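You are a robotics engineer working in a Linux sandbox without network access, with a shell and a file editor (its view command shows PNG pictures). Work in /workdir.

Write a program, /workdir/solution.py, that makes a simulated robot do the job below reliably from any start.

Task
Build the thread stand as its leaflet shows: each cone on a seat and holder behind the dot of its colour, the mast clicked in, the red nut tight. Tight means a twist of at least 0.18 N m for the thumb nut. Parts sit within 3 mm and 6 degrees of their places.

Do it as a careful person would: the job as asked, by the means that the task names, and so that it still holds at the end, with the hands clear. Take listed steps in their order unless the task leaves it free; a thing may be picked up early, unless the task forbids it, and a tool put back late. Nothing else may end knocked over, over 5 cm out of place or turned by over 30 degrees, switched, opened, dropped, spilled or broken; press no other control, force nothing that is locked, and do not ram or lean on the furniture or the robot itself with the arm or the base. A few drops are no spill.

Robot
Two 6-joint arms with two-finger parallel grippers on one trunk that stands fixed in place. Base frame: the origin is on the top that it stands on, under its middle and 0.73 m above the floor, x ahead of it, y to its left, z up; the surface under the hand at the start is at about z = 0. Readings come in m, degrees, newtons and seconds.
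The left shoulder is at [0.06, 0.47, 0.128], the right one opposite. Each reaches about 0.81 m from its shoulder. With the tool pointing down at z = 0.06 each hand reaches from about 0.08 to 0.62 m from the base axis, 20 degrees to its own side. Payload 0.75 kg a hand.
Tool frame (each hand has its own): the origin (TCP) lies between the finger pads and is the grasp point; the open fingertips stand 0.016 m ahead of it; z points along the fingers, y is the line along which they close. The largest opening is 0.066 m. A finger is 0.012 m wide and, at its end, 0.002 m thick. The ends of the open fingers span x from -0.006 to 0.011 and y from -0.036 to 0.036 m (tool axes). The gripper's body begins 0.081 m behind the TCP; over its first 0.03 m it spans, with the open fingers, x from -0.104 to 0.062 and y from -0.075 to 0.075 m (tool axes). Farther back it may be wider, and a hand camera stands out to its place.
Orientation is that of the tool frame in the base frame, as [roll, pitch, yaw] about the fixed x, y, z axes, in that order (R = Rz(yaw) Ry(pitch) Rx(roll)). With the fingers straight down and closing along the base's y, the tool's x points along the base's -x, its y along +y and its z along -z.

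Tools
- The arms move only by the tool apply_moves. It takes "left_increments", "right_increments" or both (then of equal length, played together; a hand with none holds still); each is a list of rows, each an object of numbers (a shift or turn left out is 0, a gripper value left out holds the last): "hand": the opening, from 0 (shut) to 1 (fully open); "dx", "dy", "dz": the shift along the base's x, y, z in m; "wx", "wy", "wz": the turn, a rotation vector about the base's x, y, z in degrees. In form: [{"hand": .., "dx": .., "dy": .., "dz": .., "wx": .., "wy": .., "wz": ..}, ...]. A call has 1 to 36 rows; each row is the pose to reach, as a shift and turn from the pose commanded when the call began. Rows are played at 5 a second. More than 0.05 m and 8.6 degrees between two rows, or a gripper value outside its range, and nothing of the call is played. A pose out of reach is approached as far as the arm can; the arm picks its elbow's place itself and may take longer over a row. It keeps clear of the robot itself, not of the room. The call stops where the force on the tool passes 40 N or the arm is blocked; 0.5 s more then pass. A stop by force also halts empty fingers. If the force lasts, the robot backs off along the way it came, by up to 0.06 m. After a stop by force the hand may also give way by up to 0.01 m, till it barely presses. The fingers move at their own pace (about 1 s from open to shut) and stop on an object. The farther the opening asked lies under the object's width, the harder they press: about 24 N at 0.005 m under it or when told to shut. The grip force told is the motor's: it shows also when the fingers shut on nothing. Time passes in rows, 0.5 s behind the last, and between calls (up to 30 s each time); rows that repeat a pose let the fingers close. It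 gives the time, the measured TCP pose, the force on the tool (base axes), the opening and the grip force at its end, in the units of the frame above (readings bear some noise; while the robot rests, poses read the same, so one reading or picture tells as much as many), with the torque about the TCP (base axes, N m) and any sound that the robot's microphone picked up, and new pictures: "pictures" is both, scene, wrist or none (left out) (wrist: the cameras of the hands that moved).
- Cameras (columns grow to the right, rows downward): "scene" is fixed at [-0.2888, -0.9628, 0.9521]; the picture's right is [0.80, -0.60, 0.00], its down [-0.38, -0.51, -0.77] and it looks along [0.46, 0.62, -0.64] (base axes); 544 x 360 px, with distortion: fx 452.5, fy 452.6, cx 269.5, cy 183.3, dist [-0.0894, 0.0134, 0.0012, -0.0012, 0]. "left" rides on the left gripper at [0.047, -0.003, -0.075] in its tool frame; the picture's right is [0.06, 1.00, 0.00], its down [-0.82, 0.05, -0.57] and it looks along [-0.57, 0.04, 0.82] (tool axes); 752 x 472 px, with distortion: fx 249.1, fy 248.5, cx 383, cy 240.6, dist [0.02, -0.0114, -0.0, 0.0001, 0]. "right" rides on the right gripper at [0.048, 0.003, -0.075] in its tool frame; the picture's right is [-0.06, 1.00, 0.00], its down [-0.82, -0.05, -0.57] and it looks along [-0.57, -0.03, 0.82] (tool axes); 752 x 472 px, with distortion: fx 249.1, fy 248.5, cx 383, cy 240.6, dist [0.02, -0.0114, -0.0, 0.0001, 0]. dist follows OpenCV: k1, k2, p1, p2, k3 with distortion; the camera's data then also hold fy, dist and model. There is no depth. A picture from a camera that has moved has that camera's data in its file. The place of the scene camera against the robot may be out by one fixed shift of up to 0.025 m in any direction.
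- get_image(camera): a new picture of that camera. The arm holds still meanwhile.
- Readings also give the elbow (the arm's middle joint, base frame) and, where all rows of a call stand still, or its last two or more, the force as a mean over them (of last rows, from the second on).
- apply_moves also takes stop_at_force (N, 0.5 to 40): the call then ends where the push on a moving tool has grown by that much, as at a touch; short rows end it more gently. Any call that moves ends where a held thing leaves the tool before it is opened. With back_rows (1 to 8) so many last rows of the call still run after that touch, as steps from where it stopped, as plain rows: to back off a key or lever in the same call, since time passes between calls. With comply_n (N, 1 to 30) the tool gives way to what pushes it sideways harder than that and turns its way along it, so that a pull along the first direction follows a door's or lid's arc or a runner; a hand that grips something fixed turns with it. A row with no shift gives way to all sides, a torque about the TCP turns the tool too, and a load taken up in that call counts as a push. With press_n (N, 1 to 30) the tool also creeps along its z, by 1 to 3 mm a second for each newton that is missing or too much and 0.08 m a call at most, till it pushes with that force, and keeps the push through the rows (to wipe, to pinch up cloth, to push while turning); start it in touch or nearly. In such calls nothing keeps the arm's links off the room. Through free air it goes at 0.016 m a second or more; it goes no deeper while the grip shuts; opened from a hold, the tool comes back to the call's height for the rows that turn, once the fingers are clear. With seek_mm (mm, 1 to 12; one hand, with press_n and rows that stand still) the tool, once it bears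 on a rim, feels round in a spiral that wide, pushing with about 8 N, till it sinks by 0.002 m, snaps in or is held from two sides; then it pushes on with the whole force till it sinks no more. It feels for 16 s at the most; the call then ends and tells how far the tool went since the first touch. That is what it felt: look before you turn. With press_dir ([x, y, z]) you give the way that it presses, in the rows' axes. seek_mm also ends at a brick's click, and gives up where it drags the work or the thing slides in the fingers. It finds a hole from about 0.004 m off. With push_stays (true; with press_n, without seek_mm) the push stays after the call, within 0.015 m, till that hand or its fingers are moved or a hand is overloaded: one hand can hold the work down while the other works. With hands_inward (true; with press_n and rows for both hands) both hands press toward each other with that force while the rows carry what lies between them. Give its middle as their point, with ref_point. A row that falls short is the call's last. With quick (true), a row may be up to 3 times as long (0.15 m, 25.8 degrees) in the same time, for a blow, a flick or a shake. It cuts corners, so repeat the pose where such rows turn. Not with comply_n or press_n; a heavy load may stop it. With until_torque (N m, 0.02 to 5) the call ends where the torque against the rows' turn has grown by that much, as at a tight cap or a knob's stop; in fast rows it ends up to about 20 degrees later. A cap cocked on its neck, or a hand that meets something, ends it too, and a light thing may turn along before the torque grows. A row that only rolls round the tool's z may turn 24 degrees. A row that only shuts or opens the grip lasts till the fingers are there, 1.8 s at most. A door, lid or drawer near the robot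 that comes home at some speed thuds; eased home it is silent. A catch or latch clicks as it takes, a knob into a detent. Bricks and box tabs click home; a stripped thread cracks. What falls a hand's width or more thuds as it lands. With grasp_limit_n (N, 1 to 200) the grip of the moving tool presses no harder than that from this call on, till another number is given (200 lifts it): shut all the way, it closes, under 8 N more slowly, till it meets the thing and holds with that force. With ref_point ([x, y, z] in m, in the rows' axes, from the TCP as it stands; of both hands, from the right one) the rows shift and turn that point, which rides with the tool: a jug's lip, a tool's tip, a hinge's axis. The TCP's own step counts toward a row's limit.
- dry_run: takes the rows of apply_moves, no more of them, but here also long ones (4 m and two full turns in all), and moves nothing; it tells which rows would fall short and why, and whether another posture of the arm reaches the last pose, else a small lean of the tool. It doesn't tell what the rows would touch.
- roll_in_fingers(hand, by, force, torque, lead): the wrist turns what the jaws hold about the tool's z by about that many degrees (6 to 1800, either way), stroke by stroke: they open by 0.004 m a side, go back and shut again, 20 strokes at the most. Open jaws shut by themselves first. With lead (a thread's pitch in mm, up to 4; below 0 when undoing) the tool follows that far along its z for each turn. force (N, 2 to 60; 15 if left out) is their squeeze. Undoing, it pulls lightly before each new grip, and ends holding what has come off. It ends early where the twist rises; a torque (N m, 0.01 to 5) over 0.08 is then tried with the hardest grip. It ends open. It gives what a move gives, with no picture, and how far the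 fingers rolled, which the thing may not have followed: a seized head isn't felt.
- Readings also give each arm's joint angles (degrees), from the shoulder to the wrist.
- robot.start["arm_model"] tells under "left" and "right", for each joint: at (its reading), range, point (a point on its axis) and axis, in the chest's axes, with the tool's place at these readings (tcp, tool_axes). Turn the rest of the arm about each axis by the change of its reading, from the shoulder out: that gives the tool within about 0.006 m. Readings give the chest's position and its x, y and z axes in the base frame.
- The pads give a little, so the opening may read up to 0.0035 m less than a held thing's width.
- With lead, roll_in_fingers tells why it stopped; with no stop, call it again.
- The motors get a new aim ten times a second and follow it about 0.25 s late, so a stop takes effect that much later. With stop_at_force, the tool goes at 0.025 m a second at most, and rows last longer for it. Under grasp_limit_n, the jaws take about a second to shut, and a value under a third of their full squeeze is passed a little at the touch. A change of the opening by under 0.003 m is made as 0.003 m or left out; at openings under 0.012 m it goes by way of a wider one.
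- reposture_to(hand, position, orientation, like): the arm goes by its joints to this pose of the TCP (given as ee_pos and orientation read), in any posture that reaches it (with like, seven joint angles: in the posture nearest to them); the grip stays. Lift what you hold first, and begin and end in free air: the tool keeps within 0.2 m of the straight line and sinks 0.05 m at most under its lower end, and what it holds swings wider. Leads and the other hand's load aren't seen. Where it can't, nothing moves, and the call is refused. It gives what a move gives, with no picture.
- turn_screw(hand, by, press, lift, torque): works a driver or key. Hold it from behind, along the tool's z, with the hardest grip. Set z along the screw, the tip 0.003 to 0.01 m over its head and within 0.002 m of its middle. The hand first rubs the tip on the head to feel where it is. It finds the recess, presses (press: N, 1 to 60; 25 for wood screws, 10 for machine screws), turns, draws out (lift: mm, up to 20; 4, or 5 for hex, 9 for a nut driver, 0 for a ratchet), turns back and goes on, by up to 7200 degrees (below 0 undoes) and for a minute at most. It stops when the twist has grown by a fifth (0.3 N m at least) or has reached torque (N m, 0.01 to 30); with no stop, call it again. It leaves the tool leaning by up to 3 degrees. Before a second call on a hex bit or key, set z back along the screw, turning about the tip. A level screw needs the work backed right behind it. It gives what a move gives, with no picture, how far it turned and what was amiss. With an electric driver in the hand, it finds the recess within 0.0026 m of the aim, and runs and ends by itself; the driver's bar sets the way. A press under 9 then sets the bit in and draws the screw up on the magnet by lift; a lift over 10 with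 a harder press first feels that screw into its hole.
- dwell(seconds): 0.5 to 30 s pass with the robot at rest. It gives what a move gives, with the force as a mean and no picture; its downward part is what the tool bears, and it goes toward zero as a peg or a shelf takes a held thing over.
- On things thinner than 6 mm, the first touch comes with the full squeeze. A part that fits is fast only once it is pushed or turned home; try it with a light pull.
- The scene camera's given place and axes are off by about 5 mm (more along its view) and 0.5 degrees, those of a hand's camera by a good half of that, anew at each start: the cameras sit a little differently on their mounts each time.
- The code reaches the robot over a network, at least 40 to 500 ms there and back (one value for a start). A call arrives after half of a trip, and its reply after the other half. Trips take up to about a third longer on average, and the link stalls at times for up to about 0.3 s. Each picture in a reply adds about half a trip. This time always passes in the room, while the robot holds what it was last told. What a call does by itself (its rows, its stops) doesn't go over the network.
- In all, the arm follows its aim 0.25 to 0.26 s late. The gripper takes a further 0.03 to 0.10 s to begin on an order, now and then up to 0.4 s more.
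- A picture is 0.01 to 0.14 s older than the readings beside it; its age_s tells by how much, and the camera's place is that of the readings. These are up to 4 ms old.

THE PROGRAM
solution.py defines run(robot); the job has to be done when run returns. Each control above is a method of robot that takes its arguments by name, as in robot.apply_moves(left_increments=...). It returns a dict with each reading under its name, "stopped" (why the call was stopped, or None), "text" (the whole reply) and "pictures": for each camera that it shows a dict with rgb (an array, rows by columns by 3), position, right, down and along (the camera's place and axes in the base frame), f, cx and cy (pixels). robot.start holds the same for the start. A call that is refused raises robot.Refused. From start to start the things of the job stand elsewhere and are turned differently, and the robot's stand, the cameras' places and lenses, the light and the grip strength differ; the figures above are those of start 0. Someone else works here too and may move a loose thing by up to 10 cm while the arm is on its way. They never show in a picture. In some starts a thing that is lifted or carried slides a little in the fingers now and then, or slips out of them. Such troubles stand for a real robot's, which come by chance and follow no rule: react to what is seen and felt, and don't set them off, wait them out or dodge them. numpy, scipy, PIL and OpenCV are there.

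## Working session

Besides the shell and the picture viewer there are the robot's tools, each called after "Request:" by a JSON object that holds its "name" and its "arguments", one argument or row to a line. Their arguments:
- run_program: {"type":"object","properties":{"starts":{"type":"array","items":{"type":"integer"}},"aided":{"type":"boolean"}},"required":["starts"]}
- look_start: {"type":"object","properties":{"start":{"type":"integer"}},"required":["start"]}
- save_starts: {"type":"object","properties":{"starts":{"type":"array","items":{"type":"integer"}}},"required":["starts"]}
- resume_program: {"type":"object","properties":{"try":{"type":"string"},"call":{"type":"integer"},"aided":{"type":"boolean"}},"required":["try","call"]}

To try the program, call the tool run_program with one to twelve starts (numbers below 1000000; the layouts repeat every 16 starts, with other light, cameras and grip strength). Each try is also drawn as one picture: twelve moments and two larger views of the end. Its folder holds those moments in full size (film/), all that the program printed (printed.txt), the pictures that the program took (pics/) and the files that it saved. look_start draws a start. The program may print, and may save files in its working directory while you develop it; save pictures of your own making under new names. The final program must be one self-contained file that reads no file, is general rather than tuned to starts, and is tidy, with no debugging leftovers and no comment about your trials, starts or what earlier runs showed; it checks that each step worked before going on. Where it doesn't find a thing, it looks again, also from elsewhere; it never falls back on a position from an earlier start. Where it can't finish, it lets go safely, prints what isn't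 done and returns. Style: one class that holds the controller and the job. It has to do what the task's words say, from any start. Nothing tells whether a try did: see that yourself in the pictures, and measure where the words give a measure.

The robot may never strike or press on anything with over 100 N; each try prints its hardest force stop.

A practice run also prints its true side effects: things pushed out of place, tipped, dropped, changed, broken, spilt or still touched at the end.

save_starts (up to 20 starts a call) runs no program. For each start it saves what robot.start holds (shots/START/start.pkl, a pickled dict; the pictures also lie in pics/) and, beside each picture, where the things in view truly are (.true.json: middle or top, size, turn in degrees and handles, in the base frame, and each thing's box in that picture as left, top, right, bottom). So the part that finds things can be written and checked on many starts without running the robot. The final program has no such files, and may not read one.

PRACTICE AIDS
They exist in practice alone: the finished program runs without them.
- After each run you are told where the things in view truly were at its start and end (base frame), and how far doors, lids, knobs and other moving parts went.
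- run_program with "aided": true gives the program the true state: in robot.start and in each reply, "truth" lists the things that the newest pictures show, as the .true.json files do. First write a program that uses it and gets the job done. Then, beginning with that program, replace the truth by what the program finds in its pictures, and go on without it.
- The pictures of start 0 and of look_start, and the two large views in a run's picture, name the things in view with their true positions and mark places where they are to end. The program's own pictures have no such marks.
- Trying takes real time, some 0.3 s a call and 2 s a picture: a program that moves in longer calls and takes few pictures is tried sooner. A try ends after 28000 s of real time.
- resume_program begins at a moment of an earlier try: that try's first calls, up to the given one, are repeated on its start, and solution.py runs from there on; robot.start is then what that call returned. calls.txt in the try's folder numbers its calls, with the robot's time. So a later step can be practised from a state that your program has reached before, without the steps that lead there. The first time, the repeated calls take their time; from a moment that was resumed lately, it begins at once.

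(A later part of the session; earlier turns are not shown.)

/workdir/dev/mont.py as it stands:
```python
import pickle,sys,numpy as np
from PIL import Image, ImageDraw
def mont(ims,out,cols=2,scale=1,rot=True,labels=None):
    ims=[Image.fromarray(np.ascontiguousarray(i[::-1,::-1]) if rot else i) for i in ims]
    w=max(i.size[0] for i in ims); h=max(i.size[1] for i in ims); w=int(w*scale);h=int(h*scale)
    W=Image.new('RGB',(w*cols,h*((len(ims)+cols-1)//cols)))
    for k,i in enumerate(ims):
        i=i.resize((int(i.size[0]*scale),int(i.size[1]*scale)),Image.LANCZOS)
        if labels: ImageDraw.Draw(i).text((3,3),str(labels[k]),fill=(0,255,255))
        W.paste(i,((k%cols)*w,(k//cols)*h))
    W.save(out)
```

```bash
cd /workdir && cat src/70_handle.py
```

```text
    # ------------------------------------------------------------ taking a part

    def locate(self, view, part):
        """Updates the part's pose from the view, also if it has been moved a little; tells whether it shows."""
        height, tilt = (4, 4) if part.pose[2, 2] < 0.998 else (0.2, 0.1) if part.kind == "mast" else (3, 0.6)
        fit = self.match([view], part, spread_of(8, 8, height, tilt, tilt, 6), (14, 9, 6, 4, 3, 2))
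        dbg('locate', part.kind, round(fit.quality, 2), difference(fit.pose, part.pose) / [MM, MM, MM, DEG, DEG, DEG])
        if fit.quality < 0.65 and self.find_moved(view, part, 0.14, max(fit.quality + 0.05, 0.5)):
            return True
        if fit.quality > 0.45:
            part.pose = fit.pose
        return fit.quality > 0.45

    def grip(self, part, plan):
        """Takes hold of the part, after making sure from close by of where it is."""
        arm, opening = plan.arm, min(part.shape.width + 0.022, FULL_OPENING)
        self.engage(arm)
        tool = part.pose @ plan.grasp
        rise, contact = self.approach_height(part, tool), apply(plan.grasp, PAD)
        hover = shift(z=rise) @ tool
        part.failures.append((arm.side, plan.lean))
        if not self.travel(arm, self.solve(arm, hover), opening, max(0.13, hover[2, 3] - 0.025)):
            raise Setback(f"the way to the {part.kind} is barred")
        for height in (rise - 0.024, 2 * MM):
            before = part.pose
            part.lost = not self.locate(self.look(arm), part)
            change = difference(part.pose @ shift(*contact), before @ shift(*contact))
            change[3:] *= (0, 0, part.shape.turns > 0 or abs(part.pose[2, 2]) < 0.7)
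            if (part.lost or np.linalg.norm(change[:2]) > 0.012 or abs(change[5]) > 10 * DEG
                    or part.pose[:3, 2] @ before[:3, 2] < np.cos(12 * DEG)):
                part.failures.pop()
                raise Setback(f"the {part.kind} is not where it was")
            change[:3] = apply(part.pose, contact) - apply(tool, PAD)
            tool = moved(tool @ shift(*PAD), change) @ shift(*-PAD)
            self.slide(arm, shift(z=height) @ tool, 0.008)
        if not self.settle(arm, tool, 1.6 * MM, 1.8 * MM, 2):
            self.settle(arm, tool, 2.5 * MM, 3 * MM, 3)
        dbg('at grasp', difference(self.tool(arm), tool) / [MM, MM, MM, DEG, DEG, DEG])
        shut = np.linalg.norm(difference(self.tool(arm), tool)[:3]) < 9 * MM and self.set_opening(arm, 0)
        dbg('width', arm.opening * 1000)
        if not shut or abs(arm.opening - part.shape.width) > 6 * MM:
            self.set_opening(arm, opening)
            self.slide(arm, shift(z=rise) @ tool)
            raise Setback(f"the fingers missed the {part.kind}")
        arm.held = Record(part=part, pose=inverse(self.tool(arm)) @ part.pose)

    def lift(self, arm):
        """Raises the held part clear of what it stood in or on, and looks how it is held."""
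        part = arm.held.part
        rises = [self.site_pose(site)[2, 3] + site.depth + HOVER - part.pose[2, 3]
                 for site in self.sites if self.is_over(part, site)]
        rise = max([0.04 if part.kind == "mast" else 0.02] + [rise for rise in rises if rise < 0.09])
        self.slide(arm, shift(z=rise) @ self.tool(arm), 0.008)
        self.check_hold(self.look(arm))

    def is_over(self, part, site):
        return np.linalg.norm((part.pose - self.site_pose(site))[:2, 3]) < 0.012

    def check_hold(self, view):
        """Finds how the held part sits between the fingers."""
        held = view.arm.held
        held.part.pose = view.tool @ held.pose
        pads = view.tool @ shift(*PAD)
        fit = fit_outline([view], [held.part], spread_of(0.8, 1, 0.8, 0.5, 0.7, 0.7), pads, (), (5, 4, 3, 2))
        if fit.support < 0.6:
            first, most = fit.support, 45 if held.part.kind == "mast" else 18
            for swing, sunk in itertools.product(np.arange(-most, most + 1, 4.5) * DEG, (0, 0.007, 0.014)):
                slip = shift(z=-sunk) @ pads @ turn(1, swing) @ inverse(pads)
                slid = Record(shape=held.part.shape, pose=slip @ held.part.pose)
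                wide = fit_outline([view], [slid], spread_of(3, 1.5, 3, 1, 3, 1.5), pads, (), (12, 7, 4, 2))
                wide.support -= 0.1 * abs(swing) + 2 * sunk
                fit = wide if wide.support > max(first + 0.08, fit.support) and wide.count > 20 else fit
            dbg('wide', round(first, 2), round(fit.support, 2))
        dbg('in hand', round(fit.support, 2), fit.count, to_twist(inverse(view.tool) @ fit.pose @ inverse(held.pose)) / [MM, MM, MM, DEG, DEG, DEG])
        if fit.support > 0.4:
            held.pose = inverse(view.tool) @ fit.pose
        if held.part.kind == "mast":
            self.sight_foot(view)

    @staticmethod
    def sight_foot(view):
        """Tilts the held mast about the pads, so that its foot lies at the first edge down its plain face."""
        held = view.arm.held
        eye = apply(inverse(held.pose), view.arm.mount[:3, 3])
        facing = turn(2, np.round(np.arctan2(eye[1], eye[0]) / (np.pi / 2)) * np.pi / 2)
        edge = apply(held.pose @ facing, np.array([(8, y, 0) for y in range(-4, 5)]) * MM)
        tilts = shift(*PAD) @ turn(1, np.arange(-7, 7, 0.1) * DEG) @ shift(*-PAD)
        pixels = project(view, apply(view.tool @ tilts, edge))[0]
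        slopes = cv2.remap(view.gradients[1], pixels.astype(np.float32), None, cv2.INTER_CUBIC)
        strength = np.linalg.norm(slopes.mean(1), axis=1)
        peaks = (strength[1:-1] > np.maximum(strength[:-2], strength[2:])) & (strength[1:-1] > 5)
        dbg('foot', (np.flatnonzero(peaks) - 69) / 10, strength[1:-1][peaks], strength[:40].max())
        if peaks.any() and lookup(view.clear, pixels[:peaks.argmax() + 2]).all():
            held.pose = tilts[peaks.argmax() + 1] @ held.pose

    # ------------------------------------------------------------ putting it in place

    def seen_site(self, view, site):
        """The site's pose as this view shows it."""
        seen = self.sight_plate(view) if site.base is self.plate else None
        if site.base is self.plate: dbg('plate', None if seen is None else (seen @ site.offset - self.site_pose(site))[:3, 3] * 1000)
        return self.site_pose(site) if seen is None else seen @ site.offset

    def sight_mast(self, view):
        """Updates the pose of the standing mast and of what sits on it."""
        top = [site.part for site in self.sites[12:] if site.part]
        others = self.obstacles(*top) + self.in_hand(view)
        stud = top[0].pose @ shift(z=0.19)
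        fit = fit_outline([view], top, spread_of(3, 3, 1.5, 0.25, 0.25, 1), stud, others, (10, 7, 5, 3, 2))
        dbg('mast', round(fit.support, 2), fit.count, difference(fit.pose @ shift(z=0.2), top[0].pose @ shift(z=0.2)) / [MM, MM, MM, DEG, DEG, DEG])
        if fit.support > 0.45:
            change = shift(*difference(fit.pose @ shift(z=0.19), stud)[:3])
            for part in top:
                part.pose = change @ part.pose

    def peek(self, arm, hover):
        """Looks at the mast's top from beside the hover pose, where the held part doesn't hide it."""
        across = (0.025, -0.025) if arm.held.part.kind == "bar" else (0, 0.02, -0.02)
        for offset in itertools.product((-0.028, -0.015), across):
            q = self.solve(arm, shift(*hover[:2, :2] @ offset) @ hover)
            if np.isfinite(q[0]) and self.travel(arm, q):
                return self.sight_mast(self.look(arm))

    def align(self, arm, site):
        """Brings the held part just over the site's mouth; gives the pose that it is to have there."""
        part, above = arm.held.part, shift(z=site.depth + HOVER)
        cost, home = self.best_delivery(arm, part, arm.held.pose, site)
        if np.isfinite(cost) and site.base and site.base.kind == "mast":
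            self.peek(arm, above @ home)
            home = shift(*(self.site_pose(site) - home @ arm.held.pose)[:3, 3]) @ home
        if not (np.isfinite(cost) and self.travel(arm, self.solve(arm, above @ home))):
            raise Setback(f"the way to the {part.kind}'s place is barred")
        for _ in range(4):
            view = self.look(arm)
            self.check_hold(view)
            pose, held = self.seen_site(view, site), view.tool @ arm.held.pose
            step = 2 * np.pi / (part.shape.turns or 3600)
            pose = pose @ turn(2, step * np.round(yaw_of(inverse(pose) @ held) / step))
            error = difference(above @ pose, held)
            dbg('align', error / [MM, MM, MM, DEG, DEG, DEG])
            if np.linalg.norm(error[:2]) < 2.5 * MM and abs(error[2]) < 4 * MM and np.linalg.norm(error[3:]) < 2 * DEG:
                break
            self.slide(arm, above @ self.delivering(part.shape, pose, arm.held.pose), 0.008)
        return pose

    def lower(self, arm, home, depth):
        """Lowers the held part through the site's mouth; tells whether it went all the way.

        The part counts as blocked where the arm trails its aim by more than it gives under a light push.
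        """
        self.settle(arm, shift(z=depth + 3 * MM) @ home, 0.6 * MM, 2 * MM, 3)
        dbg('mouth', difference(self.tool(arm), shift(z=depth + 3 * MM) @ home) / [MM, MM, MM, DEG, DEG, DEG])
        give = np.clip(0.05 * ((home[:3, 3] - SHOULDER[arm.side])[:2] ** 2).sum(), 6.5 * MM, 15 * MM)
        aim = max(depth - 0.011, 0)
        while True:
            self.slide(arm, shift(z=aim) @ home, 0.007 if aim == 0 and depth > 0.04 else 0.003, touching=True)
            level = self.tool(arm)[2, 3] - home[2, 3]
            dbg('lowered', difference(self.tool(arm), shift(z=aim) @ home) / [MM, MM, MM, DEG, DEG, DEG], round(aim * 1000))
            if level < 2.5 * MM or level - aim > give:
                if level > np.clip(0.6 * depth, 4.5 * MM, 7.5 * MM): dbg('BLOCKED', round(level * 1000))
                return level < np.clip(0.6 * depth, 4.5 * MM, 7.5 * MM)
            aim = 0 if aim > 0 and level < depth - 0.007 else aim - 0.005

    def click(self, arm):
        """Pushes the mast home; tells whether it was heard to snap in."""
        for force in (15, 22, 29):
            if not self.clicked:
                self.command(arm, [arm.command] * 8, press_n=force, press_dir=[0, 0, -1])
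                dbg('press', force, apply(self.tool(arm), arm.held.pose[:3, 3]) * 1000, self.clicked)
        return self.clicked

    def turning(self, arm, stud, step):
        """The joint path that turns the tool about the stud in such steps, as far as it can go."""
        angles = step * np.arange(46)
        yaw = yaw_of(inverse(stud) @ self.tool(arm) @ arm.held.pose)
        nuts = stud @ shift(z=angles.clip(max=0) * PITCH / (2 * np.pi)) @ turn(2, yaw + angles)
        path = self.solve(arm, nuts @ inverse(arm.held.pose))[1:]
        path = path[:np.argmin(np.r_[np.abs(np.diff(path, axis=0, prepend=[arm.q])).max(1) < 25 * DEG, False])]
        others = [t for t in self.obstacles() if t.kind not in ("mast", "bar", "collar")]
        return path[:np.argmin(np.r_[self.gaps(arm, path, 0.045, others).min(1) > 0.008, False])]

    @staticmethod
    def twist(arm, reply):
        """The torque against clockwise turning, as the wrist's last joint bears it."""
        return -np.dot(reply[arm.side + "_moment"], forward(arm.side, arm.q)[:3, 2])

    def wring(self, arm, nut, drag):
        """Turns the seated nut on in small steps; gives the greatest twist that it bore beyond the drag."""
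        twists = [0, 0]
        for q in self.turning(arm, nut, -3 * DEG)[:8]:
            twists.append(self.twist(arm, self.play(arm, [q, q], touching=True)) - drag)
            dbg('tight', round(twists[-1], 2), round(arm.q[5] / DEG))
            if min(twists[-2:]) > TIGHT:
                break
        return np.minimum(twists[1:], twists[:-1]).max()

    def turn_back(self, arm, nut):
        """Lets go of the nut, turns the hand back as far as it goes and grips anew."""
        self.set_opening(arm, SHAPES["nut"].width + 0.012)
        path = self.turning(arm, nut, 7 * DEG)
        if len(path):
            self.play(arm, path)
            self.settle(arm, self.tool(arm, path[-1]), 0.8 * MM, 2 * MM, 2)
        self.set_opening(arm, 0)
        self.feel_grip(arm)

    def tighten(self, arm, site):
        """Screws the held nut down the stud, stroke by stroke; tells whether it got tight."""
        drag, twists, lead = [], [0], 0.0
        for _ in range(45):
            nut = self.site_pose(site) @ shift(z=max(THREAD_LENGTH - lead, 0) - MM)
            path = self.turning(arm, nut, -7 * DEG)[:-2]
            if len(path):
                reply = self.play(arm, path, touching=True, until_torque=0.15)
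                dbg('turn', len(path), apply(self.tool(arm), arm.held.pose[:3, 3]) * 1000, round(arm.q[5] / DEG), reply[arm.side + '_contact_force'], round(self.twist(arm, reply), 2), reply[arm.side + '_width'])
                if reply["stopped"]:
                    twists.append(self.wring(arm, nut, max(np.median(drag or [0]), 0.06)))
                else:
                    drag.append(self.twist(arm, reply))
                    lead += 7 * DEG * len(path) * PITCH / (2 * np.pi)
            if max(twists) > TIGHT or sum(twist > 0.8 * TIGHT for twist in twists) > 2:
                return True
            if lead > 2.2 * THREAD_LENGTH:
                break
            self.turn_back(arm, nut)
        return False

    def release(self, arm, pose):
        """Lets go of the held part, which now has this pose, and draws the fingers clear of it."""
        part, arm.held = arm.held.part, None
        part.pose = pose
        self.set_opening(arm, min(part.shape.width + 0.011, FULL_OPENING))
        tool = self.tool(arm)
        self.slide(arm, shift(z=self.approach_height(part, tool) - 0.01) @ tool, 0.01)

    def insert(self, arm, site):
        """Brings the held part onto the site, feeling round if need be."""
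        part = arm.held.part
        short = {"nut": THREAD_LENGTH, "mast": 2 * MM}.get(site.kind, 0)
        for ahead, aside in np.array(NUDGES) * MM:
            home = self.delivering(part.shape, shift(z=short) @ self.align(arm, site), arm.held.pose)
            x, y = home[:2, 1]
            home, self.clicked = shift(aside * x + ahead * y, aside * y - ahead * x) @ home, False
            if self.lower(arm, home, site.depth - short) and (site.kind != "mast" or self.click(arm)):
                return
            self.slide(arm, shift(z=site.depth - short + HOVER) @ home, 0.008)
        raise Setback(f"the {part.kind} does not go in")

    def leave(self, arm, site):
        """Fastens the held part on the site if it is the nut, lets go and looks whether it sits there."""
        part = arm.held.part
        fast = site.kind != "nut" or self.tighten(arm, site)
        if site.kind == "nut": dbg('TIGHT', fast)
        self.release(arm, self.site_pose(site))
        part.failures = []
        part.lost = not self.sits(arm, part, site)
        if part.lost or not fast:
            raise Setback(f"the {part.kind} does not sit " + ("in its place" if part.lost else "tight"))
        if site.kind != "table":
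            part.placed, site.part = True, part
            if site.base is self.plate:
                self.calibrate()

    def sits(self, arm, part, site):
        """Looks whether the part sits on the site; in doubt, also from elsewhere."""
        across, heights = 3 if site.kind == "table" else 0.6, []
        for attempt in range(3):
            view = self.next_view(arm, part.pose[None, :3, 3], np.ones(1)) if attempt else self.look(arm)
            part.pose = pose = self.seen_site(view, site)
            fit = self.match([view], part, spread_of(across, across, 4, 0.2, 0.2, 2), (8, 5, 3, 2))
            dbg('placed', round(fit.quality, 2), difference(fit.pose, pose) / [MM, MM, MM, DEG, DEG, DEG])
            part.pose = self.site_pose(site)
            if fit.quality > 0.4:
                heights.append(fit.pose[2, 3] - pose[2, 3])
                if abs(np.median(heights)) < (3 if site.kind == "nut" else 6) * MM:
                    return True
        return False

    def set_aside(self, arm):
        """Puts the held part down on a free place near by; upright, unless the hand can't do that."""
        part, here = arm.held.part, self.tool(arm)[:3, 3]
        sites = self.table_sites(part, here)[:120:3] + self.lying_sites(part, here)
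        costs = np.array([self.best_delivery(arm, part, arm.held.pose, site)[0] for site in sites])
        if not np.isfinite(costs).any():
            raise Unfinished(f"there is no room to put the {part.kind} down")
        site = sites[costs.clip(5).argmin()]
        self.insert(arm, site)
        self.leave(arm, site)

    def let_down(self, arm):
        """Lowers the held part onto whatever is under it, and lets go."""
        path = self.solve(arm, shift(z=-np.arange(0, 0.3, 0.004)) @ self.tool(arm))
        path = path[np.isfinite(path[:, 0])]
        free = self.gaps(arm, path, arm.opening, self.obstacles(), arm.held).min(1) > 0
        self.play(arm, [arm.q, *path[:np.argmin(np.r_[free, False])]], touching=True)
        self.release(arm, self.tool(arm) @ arm.held.pose)

    # ------------------------------------------------------------ the job

    def install(self, site, early):
        """Takes a fitting part to the site or a step nearer to it; tells whether that was the last step.

        Before the site's turn, the part is only brought out of a place where it would get hemmed in.
        """
        self.current = part = self.part_for(site)
        if part.lost:
            self.search(part)
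        there = self.is_over(part, site) and part.pose[2, 2] > 0.99
        height = part.pose[2, 3] - self.site_pose(site)[2, 3]
        if there and abs(height) < 4 * MM and site.kind != "nut" and (site.kind != "mast" or self.clicked):
            part.pose, part.placed, site.part = self.site_pose(site), True, part
            return True
        threaded = there and site.kind == "nut" and abs(height) < THREAD_LENGTH - MM
        plan = threaded and self.cheapest(part, site) or self.plan(part, site)
        if not (early and plan.site is site):
            dbg('PLAN', part.kind, part.pose[:2, 3] * 1000, plan.arm.side, round(plan.lean / DEG), round(plan.cost, 2), plan.site.kind)
            self.grip(part, plan)
            if not threaded:
                self.lift(plan.arm)
                self.insert(plan.arm, plan.site)
            self.leave(plan.arm, plan.site)
        return plan.site is site

    def work_at(self, site, early=False):
        """Fills the site, beginning anew after each setback."""
        for _ in range(12):
            try:
                for arm in self.arms.values():
                    if arm.held:
                        self.set_aside(arm)
                if site.part or self.install(site, early):
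                    return
            except Setback as setback:
                dbg('SETBACK', setback)
                print(f"Starting the step anew: {setback}.")
        raise Unfinished(f"the {site.kind} could not be put in place")

    def lay_out_sites(self):
        """The places of the parts, in the leaflet's order."""
        def site(kind, colour, base, offset, mouth):
            return Record(kind=kind, colour=colour, base=base, offset=offset, depth=mouth - offset[2, 3], part=None)

        for kind, height in (("seat", 0), ("holder", 11 * MM), ("cone", 11 * MM)):
            colours = self.dot_colours if kind == "cone" else [None] * len(PIN_Y)
            self.sites += [site(kind, colour, self.plate, shift(0, y, PLATE_TOP + height), PIN_TOP)
                           for y, colour in zip(PIN_Y, colours)]
        mast, = (part for part in self.parts if part.kind == "mast")
        self.sites += [site("mast", None, self.plate, shift(z=PLATE_TOP + 0.4 * MM), SOCKET_TOP),
                       site("bar", None, mast, shift(z=164.5 * MM) @ turn(2, np.pi / 2), 201 * MM),
                       site("collar", None, mast, shift(z=176.5 * MM), 201 * MM),
                       site("nut", None, mast, shift(z=186.5 * MM), 201 * MM)]
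        for rank, place in enumerate(self.sites):
            place.rank = rank

    def withdraw(self):
        """Puts down what is still held, and takes the hands out of the way."""
        for arm, step in itertools.product(self.arms.values(), (self.set_aside, self.let_down, self.park)):
            try:
                if arm.held or step == self.park:
                    step(arm)
            except (Setback, Unfinished, self.robot.Refused) as trouble:
                print(f"While clearing the {arm.side} hand: {trouble}.")

    def build(self):
        try:
            self.survey()
            self.lay_out_sites()
            for site in self.sites[:8]:
                self.work_at(site)
            for site in self.sites[12:]:
                self.work_at(site, early=True)
            for site in self.sites[8:]:
                self.work_at(site)
            print("The thread stand is built.")
        except (Unfinished, self.robot.Refused) as trouble:
            dbg('UNFINISHED', trouble)
            left = [" ".join(filter(None, (site.colour, site.kind))) for site in self.sites if site.part is None]
            print(f"Not finished: {trouble}. Not in place: {', '.join(left) or 'all parts'}.")
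        self.withdraw()


def run(robot):
    ThreadStandBuilder(robot).build()
```

```bash
cd /workdir && cat src/40_arm.py; cat mk.sh; cat dev/tail.py
```

```text
class Unfinished(Exception):
    """The job can't go on."""


class Setback(Exception):
    """A step has to be begun anew."""


class ThreadStandBuilder:
    """The controller of both arms, and the job."""

    def __init__(self, robot):
        self.robot = robot
        self.random = np.random.default_rng(0)
        self.arms = {side: self.new_arm(side, robot.start) for side in SHOULDER}
        self.fixtures = [thing("arm base", shift(*at[:2])) for at in SHOULDER.values()]
        self.fixtures.append(thing("camera pole", shift()))
        self.parts, self.sightings, self.sites = [], [], []
        self.plate = self.block = self.leaflet = self.dot_colours = self.current = None
        self.clicked = False
        self.floor = 0.24  # the hands stay above the tallest part until all are found

    # ------------------------------------------------------------ the arms' state

    def new_arm(self, side, reply):
        picture = reply["pictures"][side]
        lens = np.array([[picture["f"], 0, picture["cx"]], [0, picture["fy"], picture["cy"]], [0, 0, 1]])
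        size = picture["rgb"].shape[1::-1]
        arm = Record(side=side, held=None, errors=np.zeros(15), lead=np.zeros(6), wood=WOOD, finger_views=[],
                     focal=np.diag(lens)[:2], centre=lens[:2, 2], cameras=[],
                     straighten=cv2.initUndistortRectifyMap(lens, np.array(picture["dist"], float), None, lens, size,
                                                            cv2.CV_32FC2)[0])
        self.take_readings(arm, reply)
        arm.command = forward(side, arm.q - SAG_PER_LOAD * gravity_load(arm.q))
        camera, axes = shift(*picture["position"]), np.transpose([picture[k] for k in ("right", "down", "along")])
        camera[:3, :3] = Rotation.from_matrix(axes).as_matrix()
        arm.mount = arm.told_mount = inverse(forward(side, arm.q)) @ camera
        return arm

    @staticmethod
    def take_readings(arm, reply):
        pose = shift(*reply[arm.side + "_ee_pos"])
        pose[:3, :3] = Rotation.from_euler("xyz", reply[arm.side + "_orientation"], degrees=True).as_matrix()
        arm.q, arm.opening = joints_for(arm.side, pose), reply[arm.side + "_width"]
        arm.borne = reply[arm.side + "_contact_force"][2] > TOUCH

    @staticmethod
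    def joint_errors(errors, q):
        return errors[:6] + gravity_load(q) * np.r_[0, errors[[6, 7, 8, 8]], 0]

    def tool(self, arm, q=None, errors=None):
        """The true pose of the tool at the joint readings q."""
        q, errors = arm.q if q is None else q, arm.errors if errors is None else errors
        return forward(arm.side, q + self.joint_errors(errors, q)) @ from_twist(errors[9:])

    def solve(self, arm, tool):
        """The joint readings at which the tool truly has this pose; NaN where it can't."""
        q = joints_for(arm.side, tool @ inverse(from_twist(arm.errors[9:])))
        q = q - self.joint_errors(arm.errors, q - arm.errors[:6])
        return np.where(((JOINT_LOW < q) & (q < JOINT_HIGH)).all(-1, keepdims=True), q, np.nan)

    # ------------------------------------------------------------ moving

    def command(self, arm, poses, opening=None, **options):
        """Sends the poses, as the robot reckons them, in as few calls as it takes."""
        for first in range(0, len(poses), 36):
            rows = [dict(zip(("dx", "dy", "dz", "wx", "wy", "wz"),
                             (difference(pose, arm.command) / [1, 1, 1, DEG, DEG, DEG]).tolist()))
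                    for pose in poses[first:first + 36]]
            if opening is not None:
                rows[0]["hand"] = float(np.clip(opening / FULL_OPENING, 0, 1))
            reply = self.robot.apply_moves(**{arm.side + "_increments": rows}, **options)
            self.take_readings(arm, reply)
            arm.command = poses[first + len(rows) - 1]
            self.clicked |= "snap" in reply["text"] or "click" in reply["text"]
            if reply["stopped"] or "press_n" in options:
                self.forget_command(arm)
                break
        self.feel_grip(arm)
        return reply

    def feel_grip(self, arm):
        """Notices from the fingers' opening that the held part has slipped out."""
        if arm.held and arm.opening < arm.held.part.shape.width - 7 * MM:
            part, pose, arm.held = arm.held.part, arm.held.pose, None
            part.pose, part.lost = self.tool(arm) @ pose, True
            raise Setback(f"the {part.kind} slipped out of the fingers")

    def play(self, arm, path, opening=None, touching=False, **options):
        """Plays joint angles as rows, each led by what sag and friction will take away."""
        aims, lead, previous = [], arm.lead, arm.q
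        for q in path:
            most = friction(q)
            lead = (lead + most * (q - previous) / (0.06 * DEG)).clip(-most, most)
            aims.append(q - SAG_PER_LOAD * gravity_load(q) + lead)
            previous = q
        poses = [arm.command]
        for goal in forward(arm.side, np.array(aims)):
            start, step = poses[-1], difference(goal, poses[-1])
            pieces = int(max(np.linalg.norm(step[:3]) / 0.045, np.linalg.norm(step[3:]) / (8 * DEG))) + 1
            poses += [moved(start, step * k / pieces) for k in range(1, pieces + 1)]
        before, arm.lead = arm.q, lead
        reply = self.command(arm, poses[1:], opening, **options)
        if not touching and not reply["stopped"]:
            balanced = arm.q - SAG_PER_LOAD * gravity_load(arm.q)
            implied = joints_for(arm.side, arm.command) - balanced
            arm.lead = np.where(np.abs(arm.q - before) > 0.3 * DEG, lead, implied.clip(-most, most))
            arm.command = forward(arm.side, balanced + 0.8 * arm.lead + 0.2 * implied)
        return reply

    @staticmethod
    def forget_command(arm):
        """After a call that ended by itself, the robot's aim is where the arm stands."""
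        arm.lead = np.zeros(6)
        arm.command = forward(arm.side, arm.q)

    def slide(self, arm, goal, pace=0.015, **options):
        """Moves the tool on a straight line, by pace a row."""
        start = self.tool(arm)
        step = difference(goal, start)
        count = int(max(np.linalg.norm(step[:3]), 0.2 * np.linalg.norm(step[3:])) / pace) + 1
        path = self.solve(arm, np.array([moved(start, step * k / count) for k in range(1, count + 1)]))
        path = path[np.isfinite(path[:, 0])]
        return self.play(arm, np.vstack([path, path[-1:]]) if len(path) else [arm.q], **options)

    def settle(self, arm, goal, across=0.7 * MM, along=1.5 * MM, tries=4):
        """Corrects the tool's pose until the readings agree with the goal; eases off if it bears on something."""
        for attempt in range(tries + 1):
            error = difference(goal, self.tool(arm))
            if arm.borne and error[2] < 0:
                dbg('BORNE', error / [MM, MM, MM, DEG, DEG, DEG])
                self.slide(arm, shift(z=1.5 * MM - error[2]) @ goal)
                return True
            if np.linalg.norm(error[:2]) < across and abs(error[2]) < along and np.linalg.norm(error[3:]) < 0.8 * DEG:
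                return True
            if attempt < tries:
                self.slide(arm, goal)
        return False

    def set_opening(self, arm, opening):
        """Moves only the fingers, and goes on where a stop has halted them; tells whether they got there."""
        row = {"hand": float(np.clip(opening / FULL_OPENING, 0, 1))}
        for _ in range(3):
            reply = self.robot.apply_moves(**{arm.side + "_increments": [row, row]})
            self.take_readings(arm, reply)
            if not reply["stopped"]:
                return True
            self.forget_command(arm)
        return False

    # ------------------------------------------------------------ keeping clear

    def obstacles(self, *but):
        """The things whose places are known, but for the given ones."""
        but += tuple(arm.held.part for arm in self.arms.values() if arm.held)
        return [t for t in [*self.fixtures, self.plate, self.block, self.leaflet, *self.parts]
                if t and not t.lost and not any(t is other for other in but)]

    def room(self, points, *but):
        """How far the points are from the nearest thing."""
        return np.min([distance_to(t.shape, apply(inverse(t.pose), points)) for t in self.obstacles(*but)], axis=0)

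    @staticmethod
    def balls(arm, q):
        frames = link_frames(arm.side, q + arm.errors[:6])
        return np.stack([frames[..., link, :3, :] @ np.r_[at, 1] for link, at, _ in BALLS], -2)

    def gaps(self, arm, q, opening, obstacles, load=None):
        """For each row of q, the gaps to the table, to the other arm, to the own shoulder and to each solid near by."""
        carried = both_fingers(FINGER_POINTS, opening)
        if load:
            carried = np.vstack([carried, apply(load.pose, load.part.shape.skin)])
        balls, sizes = self.balls(arm, q), np.array([ball[2] for ball in BALLS])
        points = np.concatenate([balls, apply(self.tool(arm, q), carried)], 1)
        radii = np.r_[sizes, np.zeros(len(carried))]
        other, = (a for a in self.arms.values() if a is not arm)
        theirs = np.vstack([self.balls(other, other.q), self.tool(other)[:3, 3]])
        apart = np.linalg.norm(balls[:, :, None] - theirs, axis=3) - sizes[:, None] - np.r_[sizes, 0.07]
        hand = np.r_[[ball[0] == 6 for ball in BALLS], np.ones(len(carried), bool)]
        inward = np.linalg.norm((balls - SHOULDER[arm.side]).clip((-9, -9, 0)), axis=2) - sizes
        columns = [(points[..., 2] - radii)[:, hand].min(1) - self.floor, apart.min((1, 2)) - 0.03,
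                   2 * (inward[:, hand[:len(sizes)]].min(1) - SHOULDER_GUARD)]
        for obstacle in obstacles:
            for corners, planes in zip(obstacle.shape.corners, obstacle.shape.planes):
                corners = apply(obstacle.pose, corners)
                low, high = corners.min(0) - 0.025, corners.max(0) + 0.025
                rows, at = np.nonzero((points[..., 1] + radii > low[1]) & (points[..., 1] - radii < high[1])
                                      & (points[..., 0] + radii > low[0]) & (points[..., 0] - radii < high[0])
                                      & (points[..., 2] - radii < high[2]))
                if len(rows):
                    planes = planes @ inverse(obstacle.pose)
                    distances = (points[rows, at] @ planes[:, :3].T + planes[:, 3]).max(1) - radii[at]
                    columns.append(np.full(len(q), 0.025))
                    np.minimum.at(columns[-1], rows, distances)
        return np.transpose(columns)

    def joint_line(self, arm, a, b, pace):
        step = difference(*self.tool(arm, np.array([b, a])))
        count = int(max(np.linalg.norm(step[:3]), 0.2 * np.abs(b - a).max(), 0.2 * np.linalg.norm(step[3:])) / pace) + 1
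        return np.linspace(a, b, count + 1)[1:]

    def via_poses(self, arm, ends):
        """Joint angles over, behind, round and between the two ends of a way."""
        tools, steps = self.tool(arm, ends), np.array([0.02, 0.045, 0.075, 0.11, 0.15, 0.2, 0.25])[:, None]
        between = self.tool(arm, ends[0] + self.random.uniform(0, 1, (60, 1)) * (ends[1] - ends[0]))
        between = shift(*self.random.uniform((-0.14, -0.12, 0), (0.06, 0.12, 0.22), (60, 3)).T) @ between
        around = self.tool(arm, ends + self.random.normal(0, 10 * DEG, (12, 2, 6)))
        poses = [shift(z=steps) @ tools, tools @ shift(z=-steps[::2]), between, around]
        vias = self.solve(arm, np.vstack([group.reshape(-1, 4, 4) for group in poses]))
        return vias[np.isfinite(vias[:, 0])]

    def route(self, arm, goal, opening, margin, height):
        """The shortest way that, away from its ends, keeps the margin to all things and the height; or None."""
        obstacles, ends = self.obstacles(), np.array([arm.q, goal])
        at_ends = self.gaps(arm, ends, opening, obstacles, arm.held) - 3 * MM

        def clear(q):
            away = self.tool(arm, q)[:, None, :3, 3] - self.tool(arm, ends)[:, :3, 3]
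            room = (at_ends.min(1) + 0.25 * np.linalg.norm(away, axis=2)).min(1).clip(max=margin)
            lift = (at_ends[:, 0] - 0.01 + 0.8 * np.linalg.norm(away[..., :2], axis=2)).min(1).clip(max=height)
            gaps = self.gaps(arm, q, opening, obstacles, arm.held)
            return (gaps.min(1) > room) & (gaps[:, 0] > np.minimum(lift, np.inf if height else room))

        vias = self.via_poses(arm, ends)
        nodes = np.vstack([ends, vias[clear(vias)]])
        places = self.tool(arm, nodes)[:, :3, 3]
        lengths = (np.linalg.norm(places[:, None] - places, axis=2) + 0.01
                   + 0.08 * np.abs(nodes[:, None] - nodes).max(2))
        checked = set()
        for _ in range(150):
            total, before = dijkstra(lengths, indices=1, return_predecessors=True)
            if not np.isfinite(total[0]):
                break
            way = [0]
            while way[-1] != 1:
                way.append(before[way[-1]])
            for a, b in zip(way, way[1:]):
                if (a, b) not in checked and not clear(self.joint_line(arm, nodes[a], nodes[b], 0.012)).all():
                    lengths[a, b] = lengths[b, a] = np.inf
                    break
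                checked.add((a, b))
            else:
                return nodes[way]
        return None

    def travel(self, arm, goal, opening=None, height=0.0):
        """Goes to the joint angles round all obstacles, at the height if it can; tells whether it got there."""
        demands = ((0.016, height), (0.016, height / 2), (0.01, 0), (0.01, 0), (0.005, 0))
        for demand in demands if np.isfinite(goal).all() else ():
            way = self.route(arm, goal, max(arm.opening, opening or 0), *demand)
            if way is not None:
                legs = [self.joint_line(arm, a, b, 0.02 if arm.held else 0.028) for a, b in zip(way, way[1:])]
                path = np.vstack([rows for leg in legs for rows in (leg, leg[-1:])])
                return not self.play(arm, path, opening)["stopped"]
        return False

    def parking(self, arm):
        return self.solve(arm, shift(*PARKED[arm.side]) @ pointing(0, 0))

    def park(self, arm):
        if np.abs(arm.q - self.parking(arm)).max() > 5 * DEG:
            self.travel(arm, self.parking(arm))

    def engage(self, arm):
        """Gets the other arm out of this one's way."""
        for other in self.arms.values():
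            if other is not arm:
                self.park(other)

#!/bin/bash
# usage: mk.sh [state.pkl to resume from]
cd /workdir; python3 - "$1" <<'PY'
import glob,sys,os
parts=[open(f).read().rstrip('\n') for f in sorted(glob.glob('src/[0-9]*.py'))]
out=parts[0]
for p in parts[1:]: out+=('\n\n' if p.startswith('    ') else '\n\n\n')+p
tail=open('dev/tail.py').read()
if sys.argv[1]: tail=tail.replace('_RESUME = None','_RESUME = %r'%os.path.abspath(sys.argv[1]))
if os.environ.get('DROPS'): tail=tail.replace('_DROPS = {}','_DROPS = dict(%s)'%os.environ['DROPS'])
open('build.py','w').write(out+'\n'); open('solution.py','w').write(out+'\n'+tail)
PY
python3 -m py_compile solution.py
grep -v 'dbg(' build.py > final.py; [ -n "$FINAL" ] && cp final.py solution.py; python3 -m py_compile final.py


# ======== dev only
import pickle, time, traceback, os
class _Log:
    def __init__(s, robot):
        s.r = robot; s.start = robot.start; s.Refused = robot.Refused; s.calls = [("start", {}, s.slim(robot.start))]
    def slim(s, r):
        r = dict(r); r['pictures'] = {k: dict(p, rgb=cv2.imencode('.png', p['rgb'], [cv2.IMWRITE_PNG_COMPRESSION, 1])[1]) for k, p in (r.get('pictures') or {}).items() if k != 'scene'}; return r
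    def __getattr__(s, name):
        def f(**kw):
            key = next((k for k in kw if k.endswith('_increments')), None)
            if _ARMED and key and len(kw[key]) > 3:
                rows = kw[key]; k = int(_RNG.integers(1, len(rows))); w = _ARMED.pop(); dbg('DROP at row', k, 'of', len(rows))
                rows = rows[:k + 2]; rows[k]['hand'] = min(1, (w + .012) / .066); rows += [dict(rows[-1], hand=rows[k]['hand'])] * 2
                getattr(s.r, name)(**{key: rows[:36]}); s.calls.append((name, {key: rows}, s.calls[-1][2]))
                kw = {key: [{'hand': 0.0}] * 2}; r = dict(getattr(s.r, name)(**kw), stopped='drop'); s.calls.append((name, kw, s.slim(r))); return r
            r = getattr(s.r, name)(**kw); s.calls.append((name, kw, s.slim(r)))
            if r.get('stopped'): dbg('STOP', name, r['stopped'])
            return r
        return f
_L = None; _ARMED = []; _DROPS = {}; _RNG = None
def dbg(*a):
    with np.printoptions(precision=2, suppress=True, linewidth=200), open('dbg.txt', 'a') as f:
        print('[%d %.0fs]' % (len(_L.calls) - 1, _L.calls[-1][2].get('time_s', 0)), *a, file=f)
def run(robot):
    global _L, _RNG
    _RNG = np.random.default_rng(int(robot.start['left_ee_pos'][0] * 1e4) + int(time.time()) % 1000)
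    _L = _Log(robot); t = time.time()
    try:
        b = ThreadStandBuilder.__new__(ThreadStandBuilder)
        if _RESUME:
            b.__dict__.update(pickle.load(open(_RESUME, 'rb'))); b.robot = _L; b.survey = lambda: None
            for x in b.obstacles(): x.kind = x.kind.replace('next kit', 'other kits'); x.shape = SHAPES[x.kind]; x.lost = getattr(x, 'lost', False); x.failures = []; b.clicked = False; b.current = None
            if not b.block: b.split_mast()
            done = [s.part for s in b.sites]; b.sites = []; b.lay_out_sites(); b.lay_out_sites = lambda: None
            for s, p in zip(b.sites, done): s.part = p
        else: b.__init__(_L)
        b.build()
    except Exception: print('EXC'); dbg(traceback.format_exc()[-600:])
    pickle.dump(_L.calls, open('log.pkl', 'wb')); pickle.dump(_LOOKS, open('looks.pkl', 'wb')); print('real %.0f cpu %.0f' % (time.time() - t, time.process_time()))
def _wrap(name, after):
    f = getattr(ThreadStandBuilder, name, None)
    if f is None: return
    def g(self, *a, **k):
        t = time.process_time(); r = f(self, *a, **k); after(self, r, time.process_time() - t, *a, **k); return r
    setattr(ThreadStandBuilder, name, g)
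_RESUME = None
_wrap('survey', lambda s, r, t: dbg('survey %.1fs' % t, s.plate.pose[:2, 3] * 1000, (inverse(s.plate.pose) @ s.leaflet.pose)[:2, 3] * 1000, *[np.r_[a.errors[:9] / DEG] for a in s.arms.values()]))
_wrap('route', lambda s, r, t, *a: dbg('route %.2fs' % t, a[3:], None if r is None else len(r)) if r is None or t > 2 else 0)
_inst = ThreadStandBuilder.install
def _install(s, site, early):
    pickle.dump({k: v for k, v in s.__dict__.items() if k != 'robot' and not callable(v)}, open('state_%d.pkl' % (len(_L.calls) - 1), 'wb')); return _inst(s, site, early)
ThreadStandBuilder.install = _install
_LOOKS = {}
def _rec(s, v, t, arm):
    _LOOKS[len(_L.calls) - 1] = dict(side=arm.side, mount=arm.mount, errors=arm.errors, lens=(arm.focal, arm.centre), held=arm.held and (arm.held.part.kind, arm.held.pose, arm.held.part.colour),
        things=[(t.kind, t.pose, t.colour, t.placed) for t in s.obstacles()])
_wrap('look', _rec)
_align = ThreadStandBuilder.align
def _al(s, arm, site):
    p = arm.held.part
    if _DROPS.get(p.kind, 0) > 0 and not getattr(p, 'dropped', 0): _DROPS[p.kind] -= 1; p.dropped = 1; _ARMED.append(p.shape.width)
    return _align(s, arm, site)
ThreadStandBuilder.align = _al
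```

View /workdir/runs/033_start206/film.png

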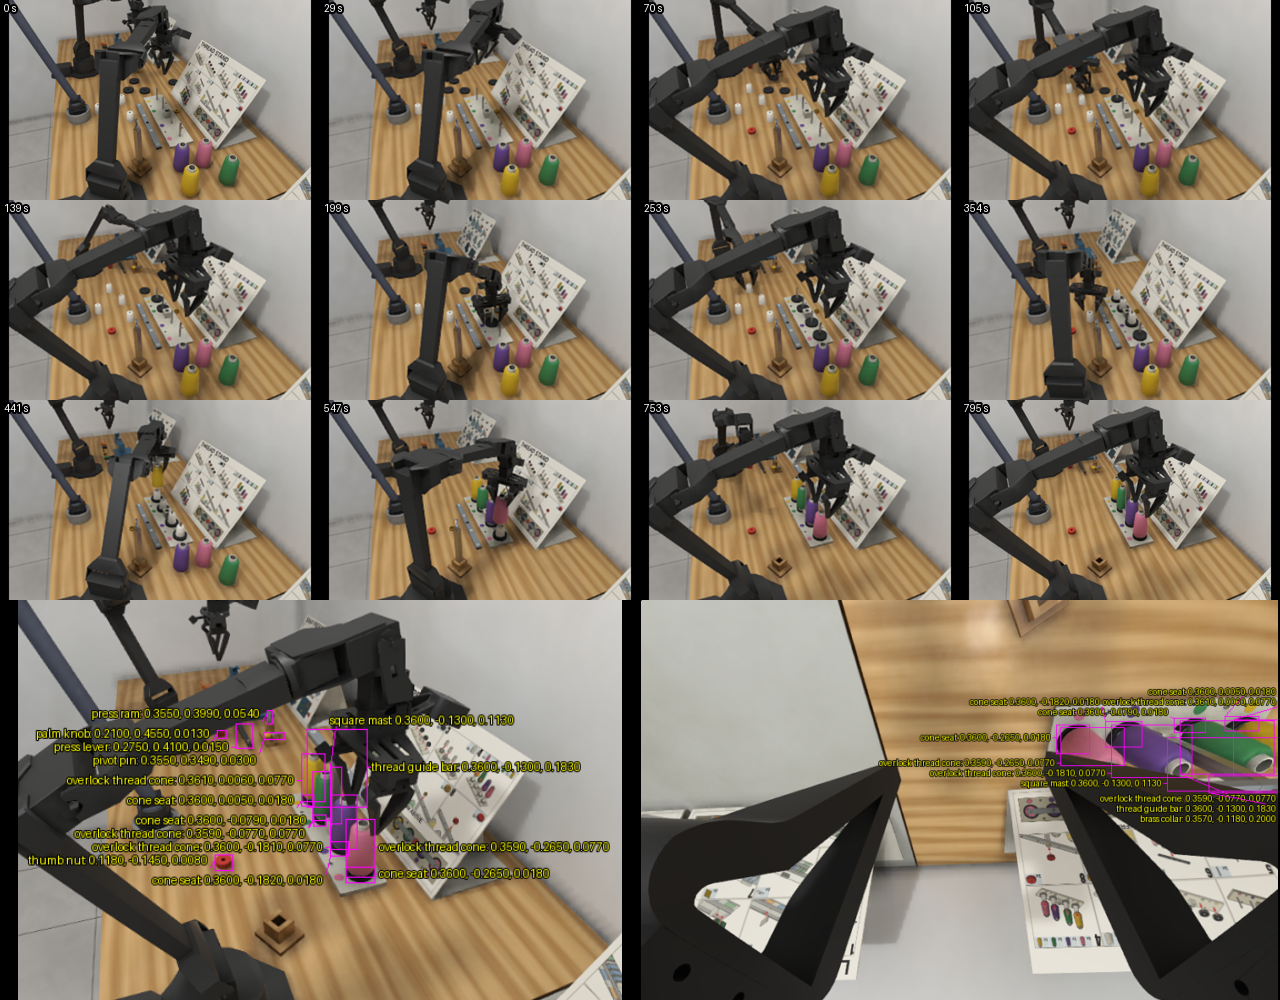

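```bash
cd /workdir && tail -60 runs/033_start206/calls.txt | cut -c1-200; ls runs/033_start206/pics | tail -50; cat dev/lib.py | head -80
```

```text
326 651.8 s apply_moves
327 653.7 s apply_moves
328 654.6 s apply_moves
329 656.0 s apply_moves
330 657.6 s apply_moves
331 659.2 s apply_moves
332 660.2 s apply_moves
333 669.3 s apply_moves
334 670.7 s apply_moves
335 671.6 s apply_moves
336 673.8 s apply_moves
337 674.8 s apply_moves
338 676.1 s apply_moves
339 677.2 s apply_moves
340 679.6 s apply_moves
341 681.4 s apply_moves
342 683.3 s apply_moves
343 685.3 s apply_moves
344 687.0 s apply_moves
345 689.1 s apply_moves
346 690.0 s apply_moves
347 692.2 s apply_moves
348 693.1 s apply_moves
349 694.5 s apply_moves
350 696.5 s apply_moves
351 698.2 s apply_moves
352 700.3 s apply_moves
353 702.3 s apply_moves
354 703.6 s apply_moves
355 705.5 s apply_moves
356 706.4 s apply_moves
357 710.3 s apply_moves
358 711.3 s apply_moves
359 714.0 s apply_moves
360 715.0 s apply_moves
361 718.5 s apply_moves
362 719.4 s apply_moves
363 722.4 s apply_moves
364 723.4 s apply_moves
365 727.2 s apply_moves
366 728.1 s apply_moves
367 732.7 s apply_moves
368 733.7 s apply_moves
369 739.1 s apply_moves
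370 742.9 s apply_moves
371 743.9 s apply_moves
372 748.5 s apply_moves
373 749.4 s apply_moves
374 753.2 s apply_moves
375 754.2 s apply_moves
376 757.4 s apply_moves
377 758.4 s apply_moves
378 762.9 s apply_moves
379 766.5 s apply_moves
380 767.5 s apply_moves
381 770.6 s apply_moves
382 771.6 s apply_moves
383 775.5 s apply_moves
384 776.5 s apply_moves
385 795.2 s apply_moves
355_right.json
355_right.png
358_right.json
358_right.png
360_right.json
360_right.png
369_right.json
369_right.png
371_right.json
371_right.png
373_right.json
373_right.png
377_right.json
377_right.png
380_right.json
380_right.png
382_right.json
382_right.png
392_right.json
392_right.png
394_right.json
394_right.png
402_right.json
402_right.png
404_right.json
404_right.png
407_right.json
407_right.png
409_right.json
409_right.png
411_right.json
411_right.png
413_right.json
413_right.png
415_right.json
415_right.png
418_left.json
418_left.png
420_left.json
420_left.png
423_left.json
423_left.png
425_left.json
425_left.png
428_right.json
428_right.png
430_right.json
430_right.png
432_right.json
432_right.png
"""offline helpers: load the build, logs"""
import sys,pickle,glob,time,os
sys.path[:0]=['/workdir','/workdir/dev']
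import build as B
from build import *
from mont import mont
np.set_printoptions(precision=2,suppress=True,linewidth=190)
B.dbg=lambda *a:None
def fat(r): return dict(r,pictures={k:dict(p,rgb=cv2.imdecode(p['rgb'],1)) for k,p in r['pictures'].items()})
def load(run): return pickle.load(open(glob.glob(f'/workdir/runs/{run}*/log.pkl')[0],'rb'))
class One:
    "a robot that answers with a given reply"
    def __init__(s,start): s.start=start; s.reply=start
    def apply_moves(s,**k): return s.reply
def draw(view,things,others=(),k=1,col=(0,0,255)):
    im=cv2.resize(view.image.clip(0,255).astype(np.uint8),None,fx=k,fy=k,interpolation=cv2.INTER_CUBIC)
    for t in things:
        _,px,n,_=visible_outline(view,t.shape,t.pose,[o for o in [*things,*others] if o is not t])
        if len(px)==0: continue
        off,s=nearest_edges(view,px,n,2)
        for a,o,g in zip(px,off,s): cv2.circle(im,tuple(((a+.5)*k-.5).round().astype(int)),1 if k>1 else 0,col if abs(o)<.9 and g>3 else (255,0,255),-1)
    return im
class Replay:
    "answers with the logged replies, in order"
    Refused=type('Refused',(Exception,),{})
    def __init__(s,calls): s.calls=calls; s.start=fat(calls[0][2]); s.i=0
    def __getattr__(s,name):
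        def f(**kw):
            s.i+=1
            if s.i>=len(s.calls): raise StopIteration
            return fat(s.calls[s.i][2])
        return f
KIND={'cone seat':'seat','cone holder':'holder','overlock thread cone':'cone','square mast':'mast','thread guide bar':'bar','brass collar':'collar','thumb nut':'nut'}
def truth_of(calls):
    T={}
    for n,k,r in calls:
        for t in r.get('truth') or []:
            if t['name'] in KIND and not any(u['name']==t['name'] and np.linalg.norm(np.subtract(u['centre'],t['centre']))<.01 for u in T.values()): T[len(T)]=t
    return list(T.values())
def views_of(calls,upto=999):
    "all pictures of a log as views, calibrated on the plate"
    rb=One(fat(calls[0][2])); b=ThreadStandBuilder(rb); V=[]
    for i,(n,k,r) in enumerate(calls[1:upto],1):
        for h in r['pictures']:
            rb.reply=fat(r); V.append(b.look(b.arms[h])); V[-1].i=i
    for v in V:
        d=find_dots(b.place_view(v))
        if d:
            if b.plate is None: b.plate=thing('plate',d[0])
            if b.sight_plate(v,d[0]) is not None: b.calibrate()
    return b,[b.place_view(v) for v in V]
def crop(view,things,others=(),k=4,size=(94,118),at=None):
    im=draw(view,things,others,k); c=project(view,apply(things[0].pose,things[0].shape.middle if at is None else np.array(at)))[0]
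    r,cc=int(np.clip(c[1]-size[1]/2,0,472-size[1])),int(np.clip(c[0]-size[0]/2,0,752-size[0]))
    return im[r*k:(r+size[1])*k,cc*k:(cc+size[0])*k]
def tune(build,params,obs,steps=(1,.4),spread=(9,9,.6,.3,.3,9)):
    "coordinate descent on shape parameters; obs: (view,pose)"
    def score(p):
        sh=build(p); tot=0
        for k,(v,pose) in enumerate(obs):
            f=fit_outline([v],[Record(shape=sh,pose=pose)],spread_of(*spread),None,(),(3,2))
            _,px,n,_=visible_outline(v,sh,f.pose,())
            if len(px)<10: continue
            off,s=nearest_edges(v,px,n,2); tot+=np.mean((s/10).clip(0,1)*np.exp(-.5*(off/.6)**2))
        return tot/len(obs)
    best=score(params)
    for st in steps:
        for k in params:
            for sg in (1,-1):
                while True:
                    p=dict(params); p[k]=round(p[k]+sg*st,2); sc=score(p)
                    if sc<=best: break
                    best,params=sc,p
        print(round(best,3),params)
    return params
class Run:
    "a logged run: view(i) gives the view of call i with the world as the program then had it"
    def __init__(s,run):
        s.dir=glob.glob(f'/workdir/runs/{run}*')[0]; s.calls=load(run); s.looks=pickle.load(open(s.dir+'/looks.pkl','rb'))
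        st=s.calls[0][2]
```

```bash
cd /workdir && sed -n 80,140p dev/lib.py; cat dev/mont.py; ls runs/033_start206/pics | grep png | tail -32 | tr '\n' ' '
```

```text
        st=s.calls[0][2]
        if len(st['pictures'])<2: st=dict(st,pictures={**load('011_start3')[0][2]['pictures'],**st['pictures']})
        s.rb=One(fat(st)); s.b=ThreadStandBuilder(s.rb)
    def view(s,i):
        L=s.looks[i]; b=s.b; arm=b.arms[L['side']]; arm.mount,arm.errors=L['mount'],L['errors']; arm.finger_views=[0]*9
        s.rb.reply=fat(s.calls[i][2]); T=[]
        if 'lens' in L: arm.focal,arm.centre=L['lens'][:2]; K=np.array([[arm.focal[0],0,arm.centre[0]],[0,arm.focal[1],arm.centre[1]],[0,0,1]]); arm.straighten=cv2.initUndistortRectifyMap(K,np.array(s.rb.reply['pictures'][L['side']]['dist'],float),None,K,(752,472),cv2.CV_32FC2)[0]
        for k,p,c,pl in L['things']: T.append(thing(k.replace('next kit','other kits'),p,c)); T[-1].placed=pl
        one=lambda k:next((t for t in T if t.kind==k),None)
        b.plate,b.leaflet,b.block=one('plate'),one('leaflet'),one('block'); b.parts=[t for t in T if t.colour or t.kind=='mast']; b.fixtures=[t for t in T if not t.colour and t.kind not in('plate','leaflet','block','mast')]
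        for a in b.arms.values(): a.held=None
        v=b.look(arm); v.i=i
        if L['held']: arm.held=Record(part=thing(L['held'][0],v.tool@L['held'][1],L['held'][2]),pose=L['held'][1])
        v.held=arm.held; v.things=T
        return v
def nearest(v,kind):
    return min((t for t in v.things if t.kind==kind),key=lambda t:np.linalg.norm((t.pose-v.tool)[:2,3]))
def zoom(view,things,others=(),k=2,size=(250,236),at=None):
    im=draw(view,things,others,k); c=project(view,apply(things[0].pose,things[0].shape.middle if at is None else np.array(at)))[0]
    r,cc=int(np.clip(c[1]-size[1]/2,0,472-size[1])),int(np.clip(c[0]-size[0]/2,0,752-size[0]))
    return im[r*k:(r+size[1])*k,cc*k:(cc+size[0])*k]
class _U(pickle.Unpickler):
    def find_class(s,m,n):
        return getattr(B,n) if m in('<run_path>','solution','__main__') else super().find_class(m,n)
def state(path):
    b=ThreadStandBuilder.__new__(ThreadStandBuilder); b.__dict__.update(_U(open('/workdir/runs/'+path,'rb')).load())
    for x in b.obstacles(): x.shape=SHAPES[x.kind]; x.failures=[]
    b.clicked=False; b.current=None
    for k,x in enumerate(b.sites): x.rank=k
    return b
import pickle,sys,numpy as np
from PIL import Image, ImageDraw
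def mont(ims,out,cols=2,scale=1,rot=True,labels=None):
    ims=[Image.fromarray(np.ascontiguousarray(i[::-1,::-1]) if rot else i) for i in ims]
    w=max(i.size[0] for i in ims); h=max(i.size[1] for i in ims); w=int(w*scale);h=int(h*scale)
    W=Image.new('RGB',(w*cols,h*((len(ims)+cols-1)//cols)))
    for k,i in enumerate(ims):
        i=i.resize((int(i.size[0]*scale),int(i.size[1]*scale)),Image.LANCZOS)
        if labels: ImageDraw.Draw(i).text((3,3),str(labels[k]),fill=(0,255,255))
        W.paste(i,((k%cols)*w,(k//cols)*h))
    W.save(out)
326_right.png 328_right.png 333_right.png 336_right.png 345_right.png 347_right.png 349_right.png 355_right.png 358_right.png 360_right.png 369_right.png 371_right.png 373_right.png 377_right.png 380_right.png 382_right.png 392_right.png 394_right.png 402_right.png 404_right.png 407_right.png 409_right.png 411_right.png 413_right.png 415_right.png 418_left.png 420_left.png 423_left.png 425_left.png 428_right.png 430_right.png 432_right.png 
```

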